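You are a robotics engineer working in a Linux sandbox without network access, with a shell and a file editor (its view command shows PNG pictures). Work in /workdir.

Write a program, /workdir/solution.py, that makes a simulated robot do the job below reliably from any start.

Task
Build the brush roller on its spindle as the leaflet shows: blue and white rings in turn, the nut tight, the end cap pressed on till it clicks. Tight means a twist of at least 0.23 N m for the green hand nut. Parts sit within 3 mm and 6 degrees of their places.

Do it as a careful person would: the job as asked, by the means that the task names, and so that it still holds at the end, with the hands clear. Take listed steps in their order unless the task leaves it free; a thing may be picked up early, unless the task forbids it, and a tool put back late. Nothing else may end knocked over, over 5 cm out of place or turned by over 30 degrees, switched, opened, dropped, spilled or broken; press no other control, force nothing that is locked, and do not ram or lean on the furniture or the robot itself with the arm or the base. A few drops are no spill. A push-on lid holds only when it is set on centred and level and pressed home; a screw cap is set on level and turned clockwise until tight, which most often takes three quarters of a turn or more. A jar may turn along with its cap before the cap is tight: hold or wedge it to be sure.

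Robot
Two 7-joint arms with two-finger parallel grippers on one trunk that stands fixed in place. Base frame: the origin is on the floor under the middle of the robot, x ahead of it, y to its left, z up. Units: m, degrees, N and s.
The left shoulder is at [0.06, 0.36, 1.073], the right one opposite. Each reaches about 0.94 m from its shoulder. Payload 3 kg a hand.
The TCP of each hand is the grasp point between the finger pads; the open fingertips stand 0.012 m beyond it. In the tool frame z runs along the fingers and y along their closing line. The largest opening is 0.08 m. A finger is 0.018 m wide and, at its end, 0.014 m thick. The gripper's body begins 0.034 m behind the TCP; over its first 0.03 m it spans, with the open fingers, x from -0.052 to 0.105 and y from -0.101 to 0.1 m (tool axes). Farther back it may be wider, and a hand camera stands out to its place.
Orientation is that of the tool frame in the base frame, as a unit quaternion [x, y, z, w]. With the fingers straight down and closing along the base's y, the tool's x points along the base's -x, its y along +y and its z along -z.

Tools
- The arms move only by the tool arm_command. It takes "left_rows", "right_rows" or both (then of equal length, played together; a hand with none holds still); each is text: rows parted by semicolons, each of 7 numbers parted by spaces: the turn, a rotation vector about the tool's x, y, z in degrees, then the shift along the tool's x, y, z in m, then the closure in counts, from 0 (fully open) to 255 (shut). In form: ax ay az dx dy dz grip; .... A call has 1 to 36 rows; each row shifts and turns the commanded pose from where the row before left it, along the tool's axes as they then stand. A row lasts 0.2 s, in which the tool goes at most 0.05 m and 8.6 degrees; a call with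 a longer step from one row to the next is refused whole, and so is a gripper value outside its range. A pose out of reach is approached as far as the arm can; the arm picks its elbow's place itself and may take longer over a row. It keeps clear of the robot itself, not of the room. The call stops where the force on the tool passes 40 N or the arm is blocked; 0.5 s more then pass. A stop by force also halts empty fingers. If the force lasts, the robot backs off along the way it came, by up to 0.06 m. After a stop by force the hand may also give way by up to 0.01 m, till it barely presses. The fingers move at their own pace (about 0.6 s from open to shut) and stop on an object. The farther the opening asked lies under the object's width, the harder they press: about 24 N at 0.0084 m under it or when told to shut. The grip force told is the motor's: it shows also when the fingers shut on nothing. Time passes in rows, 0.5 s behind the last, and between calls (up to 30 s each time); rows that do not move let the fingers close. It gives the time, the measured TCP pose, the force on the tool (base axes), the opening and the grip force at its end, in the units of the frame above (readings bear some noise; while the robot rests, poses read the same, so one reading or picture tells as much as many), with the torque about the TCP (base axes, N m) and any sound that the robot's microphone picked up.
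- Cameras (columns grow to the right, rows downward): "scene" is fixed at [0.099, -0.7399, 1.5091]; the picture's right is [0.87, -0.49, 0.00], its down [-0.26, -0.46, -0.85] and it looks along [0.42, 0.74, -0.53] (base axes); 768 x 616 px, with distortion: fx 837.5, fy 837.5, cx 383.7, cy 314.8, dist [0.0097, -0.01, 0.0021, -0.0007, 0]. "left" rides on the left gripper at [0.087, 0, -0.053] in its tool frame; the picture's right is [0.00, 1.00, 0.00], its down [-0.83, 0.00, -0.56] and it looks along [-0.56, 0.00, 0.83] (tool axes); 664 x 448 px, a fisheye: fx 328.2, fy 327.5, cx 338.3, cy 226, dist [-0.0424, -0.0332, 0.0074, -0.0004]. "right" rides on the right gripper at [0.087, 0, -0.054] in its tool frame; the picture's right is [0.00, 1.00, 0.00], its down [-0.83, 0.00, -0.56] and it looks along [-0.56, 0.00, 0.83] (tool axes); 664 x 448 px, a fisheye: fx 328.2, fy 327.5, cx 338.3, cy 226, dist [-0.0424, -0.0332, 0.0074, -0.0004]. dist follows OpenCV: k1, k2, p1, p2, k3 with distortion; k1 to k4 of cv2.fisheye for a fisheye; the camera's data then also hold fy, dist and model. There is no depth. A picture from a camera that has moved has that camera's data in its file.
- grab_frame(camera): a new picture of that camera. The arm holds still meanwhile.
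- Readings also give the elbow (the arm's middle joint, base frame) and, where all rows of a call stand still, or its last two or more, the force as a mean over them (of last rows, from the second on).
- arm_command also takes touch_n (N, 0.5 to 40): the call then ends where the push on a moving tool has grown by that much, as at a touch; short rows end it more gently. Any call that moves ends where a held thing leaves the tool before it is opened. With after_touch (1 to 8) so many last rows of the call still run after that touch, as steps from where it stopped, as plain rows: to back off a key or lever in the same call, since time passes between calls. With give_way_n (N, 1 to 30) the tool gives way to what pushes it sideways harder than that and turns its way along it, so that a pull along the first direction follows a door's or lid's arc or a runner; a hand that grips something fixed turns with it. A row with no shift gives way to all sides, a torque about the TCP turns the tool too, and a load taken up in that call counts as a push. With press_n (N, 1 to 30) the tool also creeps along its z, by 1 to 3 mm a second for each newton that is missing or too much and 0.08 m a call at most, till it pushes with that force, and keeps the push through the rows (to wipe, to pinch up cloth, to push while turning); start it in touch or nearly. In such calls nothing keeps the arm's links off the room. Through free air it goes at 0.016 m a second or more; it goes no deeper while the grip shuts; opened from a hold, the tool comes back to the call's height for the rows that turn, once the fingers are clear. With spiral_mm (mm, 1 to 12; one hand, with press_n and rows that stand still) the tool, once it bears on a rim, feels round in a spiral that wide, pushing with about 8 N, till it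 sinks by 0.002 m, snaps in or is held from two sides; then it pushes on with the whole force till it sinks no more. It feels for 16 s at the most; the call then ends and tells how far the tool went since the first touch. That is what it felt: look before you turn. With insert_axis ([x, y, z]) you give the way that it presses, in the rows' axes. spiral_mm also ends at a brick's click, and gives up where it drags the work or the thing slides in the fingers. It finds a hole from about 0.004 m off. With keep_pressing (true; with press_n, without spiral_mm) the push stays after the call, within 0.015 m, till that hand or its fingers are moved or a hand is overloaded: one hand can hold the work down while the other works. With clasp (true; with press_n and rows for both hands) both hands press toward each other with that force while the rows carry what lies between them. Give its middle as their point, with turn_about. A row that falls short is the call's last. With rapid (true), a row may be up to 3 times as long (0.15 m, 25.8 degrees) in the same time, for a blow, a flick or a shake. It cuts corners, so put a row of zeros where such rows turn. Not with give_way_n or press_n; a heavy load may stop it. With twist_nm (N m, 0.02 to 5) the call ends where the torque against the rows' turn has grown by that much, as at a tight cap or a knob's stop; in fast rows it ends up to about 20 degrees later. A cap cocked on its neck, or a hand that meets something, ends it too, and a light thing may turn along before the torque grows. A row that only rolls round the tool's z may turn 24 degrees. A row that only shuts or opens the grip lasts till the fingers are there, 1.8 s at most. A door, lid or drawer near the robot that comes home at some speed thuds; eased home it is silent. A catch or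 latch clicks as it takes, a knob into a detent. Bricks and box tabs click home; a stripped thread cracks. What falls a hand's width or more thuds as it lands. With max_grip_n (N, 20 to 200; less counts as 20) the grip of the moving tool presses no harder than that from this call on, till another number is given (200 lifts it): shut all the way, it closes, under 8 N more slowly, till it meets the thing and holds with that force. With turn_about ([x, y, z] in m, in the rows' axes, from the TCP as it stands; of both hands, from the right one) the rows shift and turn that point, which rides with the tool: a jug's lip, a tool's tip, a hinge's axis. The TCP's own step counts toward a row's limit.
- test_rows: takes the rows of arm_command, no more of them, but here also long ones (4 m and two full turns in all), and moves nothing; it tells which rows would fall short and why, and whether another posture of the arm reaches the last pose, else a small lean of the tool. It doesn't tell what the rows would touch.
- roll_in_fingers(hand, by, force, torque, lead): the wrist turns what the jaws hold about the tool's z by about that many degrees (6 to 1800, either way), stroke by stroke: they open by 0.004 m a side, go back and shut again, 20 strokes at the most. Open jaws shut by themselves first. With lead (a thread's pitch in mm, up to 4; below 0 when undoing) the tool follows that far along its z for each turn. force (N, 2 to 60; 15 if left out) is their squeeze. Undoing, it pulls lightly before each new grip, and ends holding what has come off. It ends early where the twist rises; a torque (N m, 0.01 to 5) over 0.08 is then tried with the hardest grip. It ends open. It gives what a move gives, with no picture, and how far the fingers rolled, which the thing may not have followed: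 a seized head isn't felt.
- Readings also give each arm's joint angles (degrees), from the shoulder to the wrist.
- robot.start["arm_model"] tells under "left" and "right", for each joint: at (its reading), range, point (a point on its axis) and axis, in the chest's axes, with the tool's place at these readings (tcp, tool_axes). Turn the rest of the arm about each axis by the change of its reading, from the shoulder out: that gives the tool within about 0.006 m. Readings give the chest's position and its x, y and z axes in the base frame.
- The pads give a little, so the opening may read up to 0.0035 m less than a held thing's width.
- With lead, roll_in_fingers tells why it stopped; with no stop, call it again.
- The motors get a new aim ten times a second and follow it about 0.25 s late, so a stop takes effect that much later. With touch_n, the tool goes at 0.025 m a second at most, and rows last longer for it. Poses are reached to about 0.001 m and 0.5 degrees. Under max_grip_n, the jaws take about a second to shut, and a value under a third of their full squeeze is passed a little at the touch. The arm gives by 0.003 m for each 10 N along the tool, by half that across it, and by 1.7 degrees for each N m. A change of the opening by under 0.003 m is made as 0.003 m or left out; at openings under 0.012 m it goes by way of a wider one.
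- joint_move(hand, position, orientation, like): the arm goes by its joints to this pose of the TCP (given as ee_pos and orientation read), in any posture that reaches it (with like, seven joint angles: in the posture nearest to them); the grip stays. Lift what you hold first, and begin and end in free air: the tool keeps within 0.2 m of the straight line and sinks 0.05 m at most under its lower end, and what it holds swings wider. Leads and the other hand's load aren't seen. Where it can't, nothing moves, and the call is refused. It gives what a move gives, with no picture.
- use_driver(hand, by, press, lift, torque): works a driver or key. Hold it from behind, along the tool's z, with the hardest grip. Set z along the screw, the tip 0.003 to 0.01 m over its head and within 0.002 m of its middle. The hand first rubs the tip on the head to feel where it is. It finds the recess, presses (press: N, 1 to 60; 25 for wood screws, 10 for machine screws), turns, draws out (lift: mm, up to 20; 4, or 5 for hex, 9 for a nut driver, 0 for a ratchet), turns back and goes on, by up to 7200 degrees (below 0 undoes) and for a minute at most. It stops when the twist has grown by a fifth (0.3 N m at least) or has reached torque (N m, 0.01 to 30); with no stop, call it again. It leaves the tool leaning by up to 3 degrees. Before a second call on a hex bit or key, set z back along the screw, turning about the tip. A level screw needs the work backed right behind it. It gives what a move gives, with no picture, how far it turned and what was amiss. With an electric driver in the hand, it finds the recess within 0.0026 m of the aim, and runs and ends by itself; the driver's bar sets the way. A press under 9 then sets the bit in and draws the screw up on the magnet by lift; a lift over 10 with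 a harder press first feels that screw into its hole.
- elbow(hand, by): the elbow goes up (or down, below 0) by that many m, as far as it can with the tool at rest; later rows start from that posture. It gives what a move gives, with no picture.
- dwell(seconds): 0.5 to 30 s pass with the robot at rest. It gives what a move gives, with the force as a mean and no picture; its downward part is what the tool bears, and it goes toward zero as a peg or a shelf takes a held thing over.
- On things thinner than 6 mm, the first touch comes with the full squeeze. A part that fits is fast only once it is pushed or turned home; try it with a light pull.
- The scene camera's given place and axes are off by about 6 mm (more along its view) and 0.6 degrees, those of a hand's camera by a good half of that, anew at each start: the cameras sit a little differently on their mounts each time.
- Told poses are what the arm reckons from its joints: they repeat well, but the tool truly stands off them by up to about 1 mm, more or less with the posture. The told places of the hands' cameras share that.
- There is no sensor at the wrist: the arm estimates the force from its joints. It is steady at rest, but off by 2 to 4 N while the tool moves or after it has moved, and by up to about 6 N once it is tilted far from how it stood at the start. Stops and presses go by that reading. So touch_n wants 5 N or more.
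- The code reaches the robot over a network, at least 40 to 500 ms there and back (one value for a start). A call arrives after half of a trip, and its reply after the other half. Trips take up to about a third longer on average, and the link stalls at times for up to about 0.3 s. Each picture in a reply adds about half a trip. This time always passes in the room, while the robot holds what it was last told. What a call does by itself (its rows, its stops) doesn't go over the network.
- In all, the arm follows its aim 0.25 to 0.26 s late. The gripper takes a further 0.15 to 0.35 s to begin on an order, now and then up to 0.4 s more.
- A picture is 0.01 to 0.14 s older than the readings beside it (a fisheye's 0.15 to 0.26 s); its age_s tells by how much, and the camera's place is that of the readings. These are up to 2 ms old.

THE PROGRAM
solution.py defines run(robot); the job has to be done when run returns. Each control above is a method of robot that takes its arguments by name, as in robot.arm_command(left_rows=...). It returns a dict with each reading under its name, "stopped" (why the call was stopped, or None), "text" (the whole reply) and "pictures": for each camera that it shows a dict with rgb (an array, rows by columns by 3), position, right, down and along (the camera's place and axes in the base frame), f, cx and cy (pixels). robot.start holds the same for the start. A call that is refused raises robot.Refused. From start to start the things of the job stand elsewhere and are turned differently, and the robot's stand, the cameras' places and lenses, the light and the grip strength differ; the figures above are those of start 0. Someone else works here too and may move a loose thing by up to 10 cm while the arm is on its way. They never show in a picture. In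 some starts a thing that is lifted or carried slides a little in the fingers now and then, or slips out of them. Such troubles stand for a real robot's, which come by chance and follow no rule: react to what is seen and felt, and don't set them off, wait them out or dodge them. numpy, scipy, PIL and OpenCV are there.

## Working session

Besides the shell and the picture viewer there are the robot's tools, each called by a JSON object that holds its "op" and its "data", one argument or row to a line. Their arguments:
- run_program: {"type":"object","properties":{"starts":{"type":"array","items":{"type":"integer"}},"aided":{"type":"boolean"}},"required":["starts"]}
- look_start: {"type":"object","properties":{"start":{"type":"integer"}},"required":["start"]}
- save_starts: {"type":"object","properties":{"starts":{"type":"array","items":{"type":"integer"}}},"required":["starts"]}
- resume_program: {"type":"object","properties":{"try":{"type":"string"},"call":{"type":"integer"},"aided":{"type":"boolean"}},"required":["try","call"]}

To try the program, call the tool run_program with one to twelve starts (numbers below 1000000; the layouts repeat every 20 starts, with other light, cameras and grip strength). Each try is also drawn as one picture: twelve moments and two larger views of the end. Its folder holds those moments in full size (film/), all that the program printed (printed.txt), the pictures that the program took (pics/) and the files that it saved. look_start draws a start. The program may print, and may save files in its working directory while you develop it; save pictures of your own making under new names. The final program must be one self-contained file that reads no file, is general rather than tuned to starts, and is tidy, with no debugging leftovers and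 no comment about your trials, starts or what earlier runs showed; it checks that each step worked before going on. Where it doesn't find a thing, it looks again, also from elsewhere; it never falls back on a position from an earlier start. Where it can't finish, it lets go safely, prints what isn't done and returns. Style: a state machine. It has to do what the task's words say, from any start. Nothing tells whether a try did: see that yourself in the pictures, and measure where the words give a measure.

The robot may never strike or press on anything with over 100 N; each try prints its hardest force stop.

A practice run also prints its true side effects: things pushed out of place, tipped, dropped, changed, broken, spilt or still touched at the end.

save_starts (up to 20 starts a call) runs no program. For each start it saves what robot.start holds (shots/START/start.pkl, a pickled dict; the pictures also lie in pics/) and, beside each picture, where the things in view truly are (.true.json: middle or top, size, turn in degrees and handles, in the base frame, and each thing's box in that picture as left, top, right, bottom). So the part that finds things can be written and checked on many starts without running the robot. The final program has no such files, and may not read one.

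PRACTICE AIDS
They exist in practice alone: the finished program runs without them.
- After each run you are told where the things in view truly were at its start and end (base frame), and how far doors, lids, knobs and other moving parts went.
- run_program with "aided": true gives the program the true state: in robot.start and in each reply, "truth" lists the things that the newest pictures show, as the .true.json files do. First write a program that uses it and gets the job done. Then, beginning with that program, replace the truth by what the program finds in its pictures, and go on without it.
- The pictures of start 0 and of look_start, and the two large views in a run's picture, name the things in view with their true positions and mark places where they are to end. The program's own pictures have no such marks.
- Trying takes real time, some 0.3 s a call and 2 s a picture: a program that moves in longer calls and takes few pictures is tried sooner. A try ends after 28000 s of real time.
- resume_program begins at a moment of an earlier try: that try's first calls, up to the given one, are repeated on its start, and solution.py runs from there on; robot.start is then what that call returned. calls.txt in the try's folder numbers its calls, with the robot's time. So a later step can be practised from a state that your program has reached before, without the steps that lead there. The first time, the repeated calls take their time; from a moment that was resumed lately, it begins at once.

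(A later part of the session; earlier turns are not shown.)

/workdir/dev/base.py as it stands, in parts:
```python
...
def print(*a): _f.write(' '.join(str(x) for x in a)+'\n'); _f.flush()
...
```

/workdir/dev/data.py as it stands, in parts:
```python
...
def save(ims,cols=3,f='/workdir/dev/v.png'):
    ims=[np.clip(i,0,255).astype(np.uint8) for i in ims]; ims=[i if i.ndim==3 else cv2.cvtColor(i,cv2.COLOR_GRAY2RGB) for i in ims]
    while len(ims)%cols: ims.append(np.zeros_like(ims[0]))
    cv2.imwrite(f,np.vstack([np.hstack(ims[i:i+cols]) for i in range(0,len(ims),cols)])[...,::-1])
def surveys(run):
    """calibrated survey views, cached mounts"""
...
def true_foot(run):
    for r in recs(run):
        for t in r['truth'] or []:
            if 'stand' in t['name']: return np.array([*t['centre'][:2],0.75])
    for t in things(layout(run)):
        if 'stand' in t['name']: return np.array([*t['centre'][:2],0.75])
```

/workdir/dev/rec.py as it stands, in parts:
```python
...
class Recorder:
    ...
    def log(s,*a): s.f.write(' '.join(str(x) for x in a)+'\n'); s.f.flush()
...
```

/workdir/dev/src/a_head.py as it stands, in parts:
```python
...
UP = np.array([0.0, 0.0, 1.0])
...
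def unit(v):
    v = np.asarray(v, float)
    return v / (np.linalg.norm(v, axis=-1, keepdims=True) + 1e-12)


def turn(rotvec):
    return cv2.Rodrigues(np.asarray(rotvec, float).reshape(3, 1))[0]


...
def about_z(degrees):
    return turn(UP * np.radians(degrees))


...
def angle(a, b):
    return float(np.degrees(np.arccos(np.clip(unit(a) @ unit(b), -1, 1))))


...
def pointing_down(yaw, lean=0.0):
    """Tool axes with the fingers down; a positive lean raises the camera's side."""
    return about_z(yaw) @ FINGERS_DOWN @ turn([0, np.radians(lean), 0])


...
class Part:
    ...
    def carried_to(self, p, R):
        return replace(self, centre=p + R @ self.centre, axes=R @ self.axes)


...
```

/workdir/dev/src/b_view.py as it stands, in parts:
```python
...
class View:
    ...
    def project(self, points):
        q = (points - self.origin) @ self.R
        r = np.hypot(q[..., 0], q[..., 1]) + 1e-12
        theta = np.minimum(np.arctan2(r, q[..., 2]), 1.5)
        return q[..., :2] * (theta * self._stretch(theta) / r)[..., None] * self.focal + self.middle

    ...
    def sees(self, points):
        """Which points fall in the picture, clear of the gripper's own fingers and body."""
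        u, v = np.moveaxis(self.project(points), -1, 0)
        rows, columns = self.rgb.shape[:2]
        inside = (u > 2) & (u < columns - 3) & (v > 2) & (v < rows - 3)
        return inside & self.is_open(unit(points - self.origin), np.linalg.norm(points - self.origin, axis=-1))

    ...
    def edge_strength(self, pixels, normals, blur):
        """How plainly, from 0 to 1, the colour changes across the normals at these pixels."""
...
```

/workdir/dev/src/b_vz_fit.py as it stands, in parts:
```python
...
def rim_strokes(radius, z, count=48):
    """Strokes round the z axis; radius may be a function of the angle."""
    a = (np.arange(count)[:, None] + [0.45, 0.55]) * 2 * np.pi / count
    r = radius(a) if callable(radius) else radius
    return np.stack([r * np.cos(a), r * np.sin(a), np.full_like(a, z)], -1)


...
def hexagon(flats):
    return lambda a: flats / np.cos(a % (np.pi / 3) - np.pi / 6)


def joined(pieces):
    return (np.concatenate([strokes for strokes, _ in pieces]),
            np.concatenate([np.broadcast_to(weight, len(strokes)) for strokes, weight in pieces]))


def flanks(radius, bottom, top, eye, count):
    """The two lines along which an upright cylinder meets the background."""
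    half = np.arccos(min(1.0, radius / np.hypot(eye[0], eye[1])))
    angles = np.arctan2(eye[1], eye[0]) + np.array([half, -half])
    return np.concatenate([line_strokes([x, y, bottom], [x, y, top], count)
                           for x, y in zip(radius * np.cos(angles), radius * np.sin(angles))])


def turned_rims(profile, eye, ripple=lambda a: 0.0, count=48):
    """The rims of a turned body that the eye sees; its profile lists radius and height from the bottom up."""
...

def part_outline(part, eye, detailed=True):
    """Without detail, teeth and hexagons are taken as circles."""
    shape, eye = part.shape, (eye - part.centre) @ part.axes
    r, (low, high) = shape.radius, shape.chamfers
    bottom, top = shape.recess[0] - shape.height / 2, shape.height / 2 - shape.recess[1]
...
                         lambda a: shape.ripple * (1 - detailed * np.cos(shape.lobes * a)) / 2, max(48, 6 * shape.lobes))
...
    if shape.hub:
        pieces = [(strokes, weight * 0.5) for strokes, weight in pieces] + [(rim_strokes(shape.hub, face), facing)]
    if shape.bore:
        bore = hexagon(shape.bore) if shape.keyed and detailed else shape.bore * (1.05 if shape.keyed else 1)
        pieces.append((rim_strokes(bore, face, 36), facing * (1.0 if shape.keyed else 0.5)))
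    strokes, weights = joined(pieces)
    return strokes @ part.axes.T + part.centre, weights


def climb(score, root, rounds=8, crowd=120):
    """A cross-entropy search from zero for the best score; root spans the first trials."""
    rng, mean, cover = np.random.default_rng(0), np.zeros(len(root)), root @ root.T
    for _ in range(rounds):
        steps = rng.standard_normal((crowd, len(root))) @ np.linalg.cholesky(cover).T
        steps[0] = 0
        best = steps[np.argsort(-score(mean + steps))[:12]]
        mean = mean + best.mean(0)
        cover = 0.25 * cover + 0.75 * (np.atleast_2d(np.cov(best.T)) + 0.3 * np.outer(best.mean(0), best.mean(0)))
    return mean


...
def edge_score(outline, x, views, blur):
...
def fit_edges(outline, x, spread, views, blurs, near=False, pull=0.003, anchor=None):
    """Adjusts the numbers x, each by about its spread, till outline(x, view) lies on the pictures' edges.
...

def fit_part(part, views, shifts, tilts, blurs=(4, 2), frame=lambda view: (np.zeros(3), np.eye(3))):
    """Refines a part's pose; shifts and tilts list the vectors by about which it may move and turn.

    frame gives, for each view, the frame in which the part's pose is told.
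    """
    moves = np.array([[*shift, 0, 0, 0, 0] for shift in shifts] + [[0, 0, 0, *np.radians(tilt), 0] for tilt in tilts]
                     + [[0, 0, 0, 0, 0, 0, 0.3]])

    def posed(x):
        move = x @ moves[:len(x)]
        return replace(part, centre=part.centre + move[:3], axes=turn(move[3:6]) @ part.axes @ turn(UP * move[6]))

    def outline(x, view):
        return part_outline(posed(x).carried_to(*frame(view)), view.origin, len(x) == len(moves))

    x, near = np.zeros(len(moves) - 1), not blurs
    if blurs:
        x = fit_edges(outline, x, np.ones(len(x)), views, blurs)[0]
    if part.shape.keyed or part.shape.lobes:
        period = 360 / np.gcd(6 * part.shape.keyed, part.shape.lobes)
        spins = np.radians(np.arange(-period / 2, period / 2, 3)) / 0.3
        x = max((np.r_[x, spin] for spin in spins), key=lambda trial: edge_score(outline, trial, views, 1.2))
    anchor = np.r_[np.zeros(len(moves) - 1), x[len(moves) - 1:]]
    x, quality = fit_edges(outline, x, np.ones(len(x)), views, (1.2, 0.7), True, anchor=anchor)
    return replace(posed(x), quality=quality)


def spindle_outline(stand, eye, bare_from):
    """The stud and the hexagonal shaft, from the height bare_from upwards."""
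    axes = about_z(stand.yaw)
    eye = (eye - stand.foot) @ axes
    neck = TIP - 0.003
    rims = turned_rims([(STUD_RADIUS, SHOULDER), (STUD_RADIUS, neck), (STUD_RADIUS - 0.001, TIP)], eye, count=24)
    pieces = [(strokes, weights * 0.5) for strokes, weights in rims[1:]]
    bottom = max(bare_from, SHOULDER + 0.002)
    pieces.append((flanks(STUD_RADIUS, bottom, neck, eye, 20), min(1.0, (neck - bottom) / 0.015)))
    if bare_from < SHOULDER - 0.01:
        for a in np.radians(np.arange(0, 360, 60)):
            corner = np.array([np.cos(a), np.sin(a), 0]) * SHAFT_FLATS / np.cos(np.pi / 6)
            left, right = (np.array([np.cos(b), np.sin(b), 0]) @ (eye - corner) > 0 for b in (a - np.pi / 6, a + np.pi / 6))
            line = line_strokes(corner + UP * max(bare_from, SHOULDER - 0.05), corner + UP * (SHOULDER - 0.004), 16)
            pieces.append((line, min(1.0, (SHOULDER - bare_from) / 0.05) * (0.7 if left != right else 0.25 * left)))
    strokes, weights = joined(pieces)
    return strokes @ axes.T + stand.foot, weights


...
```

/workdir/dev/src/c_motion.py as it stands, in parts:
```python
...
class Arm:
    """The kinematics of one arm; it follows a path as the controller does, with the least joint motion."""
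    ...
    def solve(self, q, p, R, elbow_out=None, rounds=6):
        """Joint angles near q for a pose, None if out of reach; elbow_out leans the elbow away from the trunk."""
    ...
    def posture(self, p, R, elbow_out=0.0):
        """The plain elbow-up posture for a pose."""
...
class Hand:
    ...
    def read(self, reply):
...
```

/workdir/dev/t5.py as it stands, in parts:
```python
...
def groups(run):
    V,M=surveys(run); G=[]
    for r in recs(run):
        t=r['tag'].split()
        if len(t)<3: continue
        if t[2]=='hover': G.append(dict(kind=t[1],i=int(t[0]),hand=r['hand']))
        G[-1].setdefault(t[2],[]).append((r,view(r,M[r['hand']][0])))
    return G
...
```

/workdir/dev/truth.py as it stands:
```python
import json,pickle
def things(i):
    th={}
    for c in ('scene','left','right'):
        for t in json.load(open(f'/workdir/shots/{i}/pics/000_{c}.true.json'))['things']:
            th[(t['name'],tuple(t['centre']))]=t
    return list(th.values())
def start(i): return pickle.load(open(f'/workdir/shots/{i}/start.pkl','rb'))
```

View /workdir/dev/v.png

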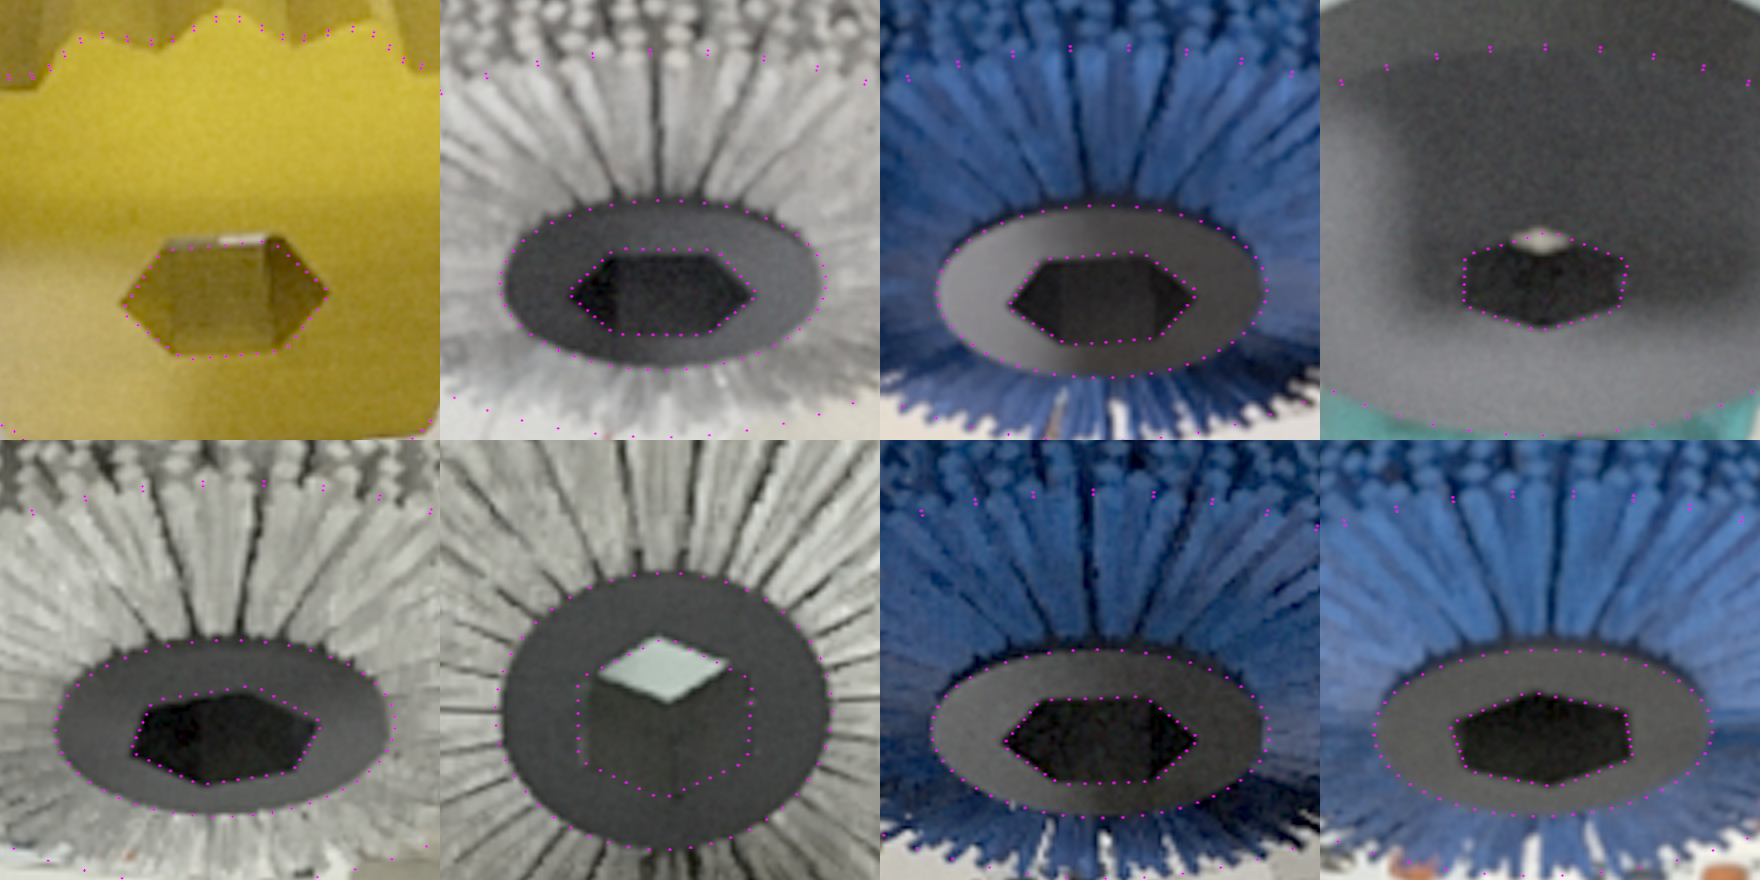

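```bash
cd /workdir/dev; python - <<'EOF'
s=open('src/b_vz_fit.py').read()
a=s.index('def part_outline'); b=s.index('def climb')
s=s[:a]+'''def part_outline(part, eye, detailed=True, phase=0.0):
    """Without detail, lobes and hexagons are taken as circles; phase is the angle at which a lobe lies."""
    shape, eye = part.shape, (eye - part.centre) @ part.axes
    r, (low, high) = shape.radius, shape.chamfers
    bottom, top = shape.recess[0] - shape.height / 2, shape.height / 2 - shape.recess[1]
    pieces = turned_rims([(r - low, bottom), (r, bottom + low), (r, top - high), (r - high, top)], eye,
                         lambda a: shape.ripple * (1 - detailed * np.cos(shape.lobes * (a - phase))) / 2,
                         max(48, 6 * shape.lobes))
    pieces.append((flanks(r - shape.ripple / 4, bottom + low, top - high, eye, 6), min(1.0, 0.7 * shape.height / r)))
    face, facing = np.copysign(shape.height / 2, eye[2]), float(abs(eye[2]) - top > 0.2 * np.linalg.norm(eye))
    if shape.hub:
        pieces = [(strokes, weight * 0.5) for strokes, weight in pieces] + [(rim_strokes(shape.hub, face), facing)]
    if shape.bore:
        bore = hexagon(shape.bore) if shape.keyed and detailed else shape.bore * (1.05 if shape.keyed else 1)
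        pieces.append((rim_strokes(bore, face, 36), facing * (1.0 if shape.keyed else 0.5)))
    strokes, weights = joined(pieces)
    return strokes @ part.axes.T + part.centre, weights


'''+s[b:]
a=s.index('def fit_part'); b=s.index('def spindle_outline')
s=s[:a]+'''def base_frame(view):
    return np.zeros(3), np.eye(3)


def tool_frame(view):
    return view.tool


def fit_hexagon(part, views, frame):
    """Turns the part about its axis till its first axis points at a corner of its bore."""
    spins = np.arange(-30, 30, 1.5)
    slack = np.mgrid[-1:2, -1:2, -1:2].reshape(3, -1, 1, 1, 1) * 0.6
    scores = np.zeros(len(spins))
    for view in views:
        seen = part.carried_to(*frame(view))
        face = np.copysign(part.shape.height / 2, (view.origin - seen.centre) @ seen.axis)
        strokes = rim_strokes(hexagon(part.shape.bore), face, 48)
        ends = view.project(np.array([strokes @ (seen.axes @ about_z(spin)).T for spin in spins]) + seen.centre)
        normals = unit(ends[:, :, 1] - ends[:, :, 0])[..., ::-1] * [1, -1]
        pixels = ends[:, :, 0] + slack[0] * [1, 0] + slack[1] * [0, 1] + slack[2] * normals
        strength = view.edge_strength(pixels.reshape(-1, 48, 2), np.tile(normals, (len(pixels), 1, 1)), 0.7)
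        scores += np.sqrt(strength).mean(1).reshape(-1, len(spins)).max(0)
    peak = np.maximum(0, scores - np.percentile(scores, 60))
    return replace(part, axes=part.axes @ turn(UP * np.angle(peak @ np.exp(6j * np.radians(spins))) / 6))


def fit_part(part, views, shifts, tilts, frame=base_frame):
    """Refines a part's pose; shifts and tilts list the vectors by about which it may move and turn.

    frame gives, for each view, the frame in which the part's pose is told.
    """
    shape = part.shape
    moves = np.array([[*shift, 0, 0, 0] for shift in shifts] + [[0, 0, 0, *np.radians(tilt)] for tilt in tilts])
    axes, count = part.axes, len(moves)

    def posed(x):
        move = x[:count] @ moves
        return replace(part, centre=part.centre + move[:3], axes=turn(move[3:]) @ axes)

    def outline(x, view):
        return part_outline(posed(x).carried_to(*frame(view)), view.origin, len(x) > count, x[-1])

    x = np.r_[fit_edges(outline, np.zeros(count), np.ones(count), views, (4, 2, 1.2))[0], 0.0]
    if shape.keyed:
        axes = turn(x[:count] @ moves[:, 3:]).T @ fit_hexagon(posed(x), views, frame).axes
    if shape.lobes:
        x = max((np.r_[x[:count], phase] for phase in np.arange(8) * np.pi / 4 / shape.lobes),
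                key=lambda trial: edge_score(outline, trial, views, 1.2))
    x, quality = fit_edges(outline, x, np.r_[np.ones(count), 0.05], views, (1.2, 0.7), True,
                           anchor=np.r_[np.zeros(count), x[-1]])
    part = replace(posed(x), quality=quality)
    return fit_hexagon(part, views, frame) if shape.keyed else part


'''+s[b:]
open('src/b_vz_fit.py','w').write(s)
EOF
python t9.py
```

```text
cog
[[ 0.   0.1  0.   0.   0.   0. ]
 [-1.5 -0.9 -0.6  1.3  1.4  1.4]
 [ 0.6  0.6  0.6  0.  -0.   0. ]
 [ 0.   0.1  0.1  0.4  0.4  0.4]
 [-0.  -0.  -0.   0.6  0.6  0.7]
 [ 0.5  0.5  0.5 -0.1 -0.1 -0.2]]
blue
[[-1.1 -4.4 -1.1  0.5  0.5  0.4]
 [ 0.   0.   0.   1.1  1.1  1.1]
 [-2.  -2.1 -1.9 -0.  -0.1 -0.1]
 [-1.7 -1.6 -0.7  0.9  0.9  1. ]
 [-0.5 -0.5 -0.5 -0.2 -0.3 -0.2]
 [-0.6 -0.5 -0.5 -0.1 -0.1 -0.1]
 [-0.1 -0.1 -0.1  0.6  0.6  0.6]
 [ 0.1  0.1  0.1 -0.2 -0.2 -0.2]
 [ 1.3  1.2  1.3  1.   1.   1. ]
 [-0.4 -0.4 -0.4  1.7  1.7  1.7]
 [ 0.5  0.5  0.5  0.9  0.9  0.9]]
white
[[-0.2 -0.2 -0.2 -1.2 -1.2 -1.2]
 [ 0.4  0.5  0.5 -0.5 -0.5 -0.5]
 [ 0.8  0.8  0.8 -1.1 -1.1 -1.1]
 [-0.6 -0.6 -0.6 -0.2 -0.2 -0.2]
 [-0.1 -0.1 -0.1 -0.2 -0.2 -0.2]
 [ 0.1  0.1  0.2 -0.8 -0.8 -0.7]
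 [-0.3 -0.3 -0.3 -1.  -1.  -1. ]]
disc
[[-0.  -0.  -0.  -1.3 -1.3 -1.3]
 [ 0.2  0.2  0.2  0.1  0.1  0.1]]
```

```bash
cd /workdir/dev
cat > t10.py <<'EOF'
from t7 import *
import warnings; warnings.simplefilter('ignore')
ims=[]
for run,idx in (('008_start46',(3,10)),('008_start43',(7,10)),('007_start11',(3,))):
    run='/workdir/runs/'+run; V,M=surveys(run); foot=true_foot(run)
    g=np.mgrid[-0.12:0.12:0.004,-0.3:0.3:0.004].reshape(2,-1).T; P=foot+np.c_[g,np.zeros(len(g))]
    gain={}
    for h in V:
        c=[]
        for v in V[h]:
            q=v.project(P[v.sees(P)]).round().astype(int); c.append(v.rgb[q[:,1],q[:,0]])
        gain[h]=np.array([143,158,152])/np.median(np.vstack(c),0)
    for G in groups(run):
        if G['i'] not in idx: continue
        for t in ('hover','far','near'):
            v=G[t][0][1]; im=cv2.GaussianBlur(v.rgb*gain[G['hand']],(0,0),1.5); l=np.log(im+3)
            a=l[...,0]-l[...,1]; b=l[...,2]-l[...,1]
            ims.append(cv2.resize(np.dstack([128+a*900,128+0*a,128+b*900]).clip(0,255)[:400,80:580],None,fx=.66,fy=.66,interpolation=cv2.INTER_AREA))
            ims.append(cv2.resize(im[:400,80:580],None,fx=.66,fy=.66,interpolation=cv2.INTER_AREA))
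save(ims,6)
EOF
python t10.py
```

```text
(no output)
```

View /workdir/dev/v.png

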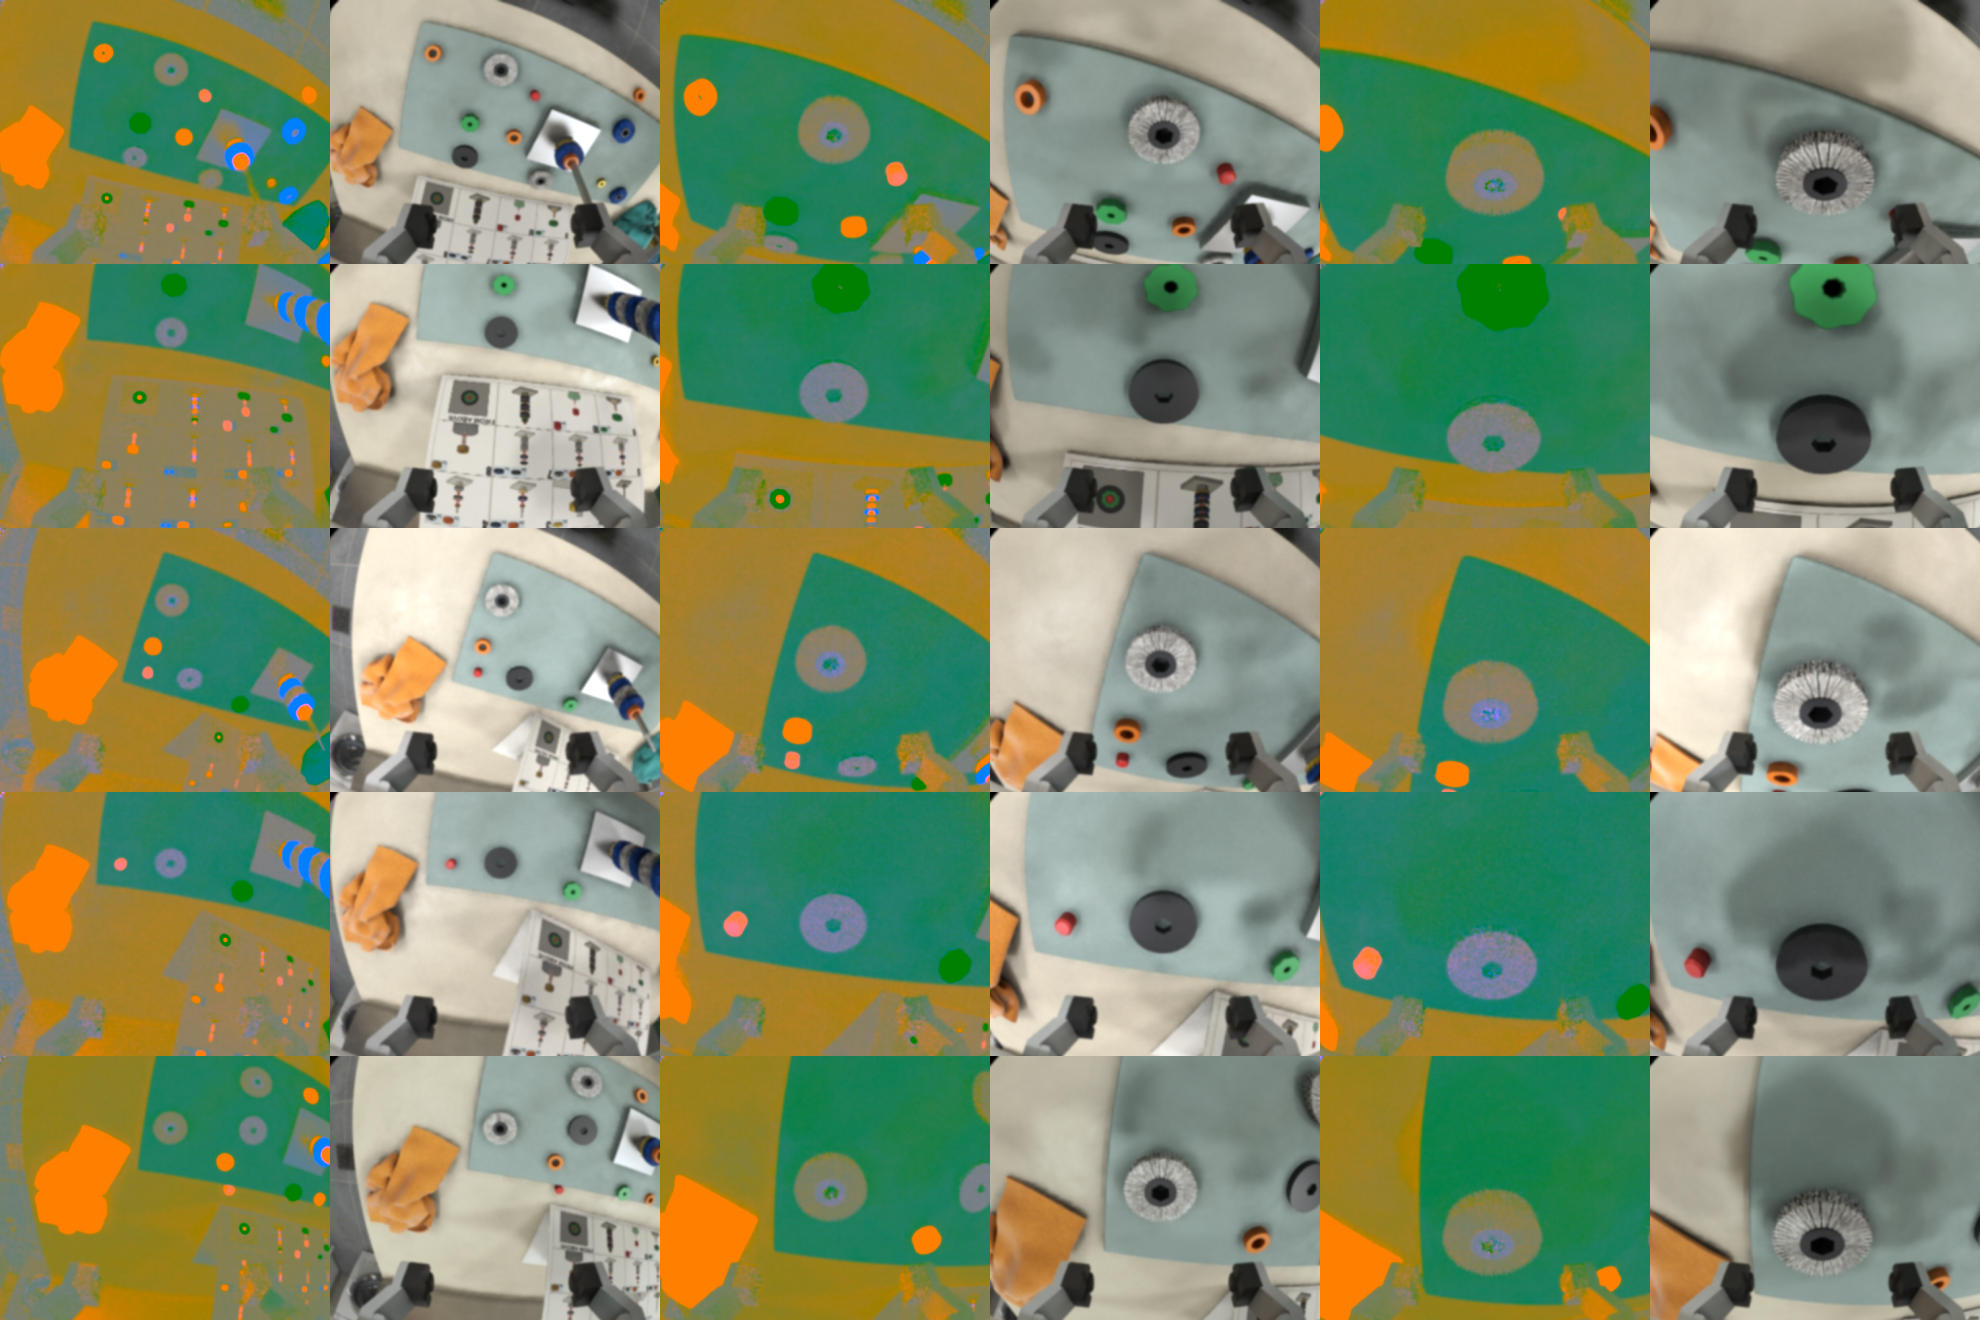

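```bash
cd /workdir/dev; cat > t11.py <<'EOF'
from data import *
S={}
for i in range(20):
    T=things(i); st=[t for t in T if 'stand' in t['name']]
    if st: S.setdefault(tuple(st[0]['centre'][:2]),[]).append(i)
    else: print('no stand',i)
print(S)
s0=start(0); arms={n:Arm(s0,n) for n in('left','right')}
print(np.degrees(arms['right'].limits).round())
for xy in sorted(S):
    for n,arm in arms.items():
        out=[]
        for lean in (-15,-8,0,10,20,30,40):
            ok=[]
            for yaw in range(-180,180,15):
                R=pointing_down(yaw,lean); good=True
                q=None
                for e in (10,35):
                    q=arm.posture(np.array([*xy,1.025]),R,e)
                    if q is not None and arm.solve(q,np.array([*xy,0.94]),R,rounds=12) is not None: ok.append(yaw); break
            out.append(f'{lean}:{len(ok)*15}')
        print(xy,n,' '.join(out))
EOF
python t11.py
```

```text
{(0.69, 0.135): [0, 2, 4], (0.64, 0.035): [1, 7, 8, 9, 11, 13, 15], (0.64, 0.085): [3, 5], (0.64, -0.015): [6, 18], (0.74, -0.015): [10], (0.64, -0.065): [12, 14], (0.69, 0.085): [16, 17, 19]}
[[-164.  164.]
 [ -99.   99.]
 [-164.  164.]
 [   6.  174.]
 [-164.  164.]
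 [ -33.  179.]
 [-209.  119.]]
(0.64, -0.065) left -15:300 -8:315 0:315 10:315 20:270 30:240 40:225
(0.64, -0.065) right -15:300 -8:315 0:315 10:330 20:345 30:345 40:300
(0.64, -0.015) left -15:300 -8:315 0:315 10:330 20:330 30:270 40:240
(0.64, -0.015) right -15:300 -8:315 0:315 10:330 20:330 30:330 40:270
(0.64, 0.035) left -15:300 -8:315 0:315 10:330 20:330 30:345 40:285
(0.64, 0.035) right -15:300 -8:315 0:315 10:330 20:330 30:255 40:240
(0.64, 0.085) left -15:300 -8:315 0:315 10:330 20:345 30:360 40:315
(0.64, 0.085) right -15:300 -8:315 0:315 10:315 20:240 30:210 40:195
(0.69, 0.085) left -15:315 -8:315 0:330 10:330 20:330 30:285 40:255
(0.69, 0.085) right -15:210 -8:225 0:315 10:195 20:180 30:165 40:180
(0.69, 0.135) left -15:300 -8:315 0:315 10:315 20:330 30:345 40:270
(0.69, 0.135) right -15:150 -8:120 0:0 10:105 20:120 30:135 40:165
(0.74, -0.015) left -15:195 -8:210 0:315 10:195 20:165 30:165 40:180
(0.74, -0.015) right -15:210 -8:240 0:315 10:240 20:180 30:180 40:180
```

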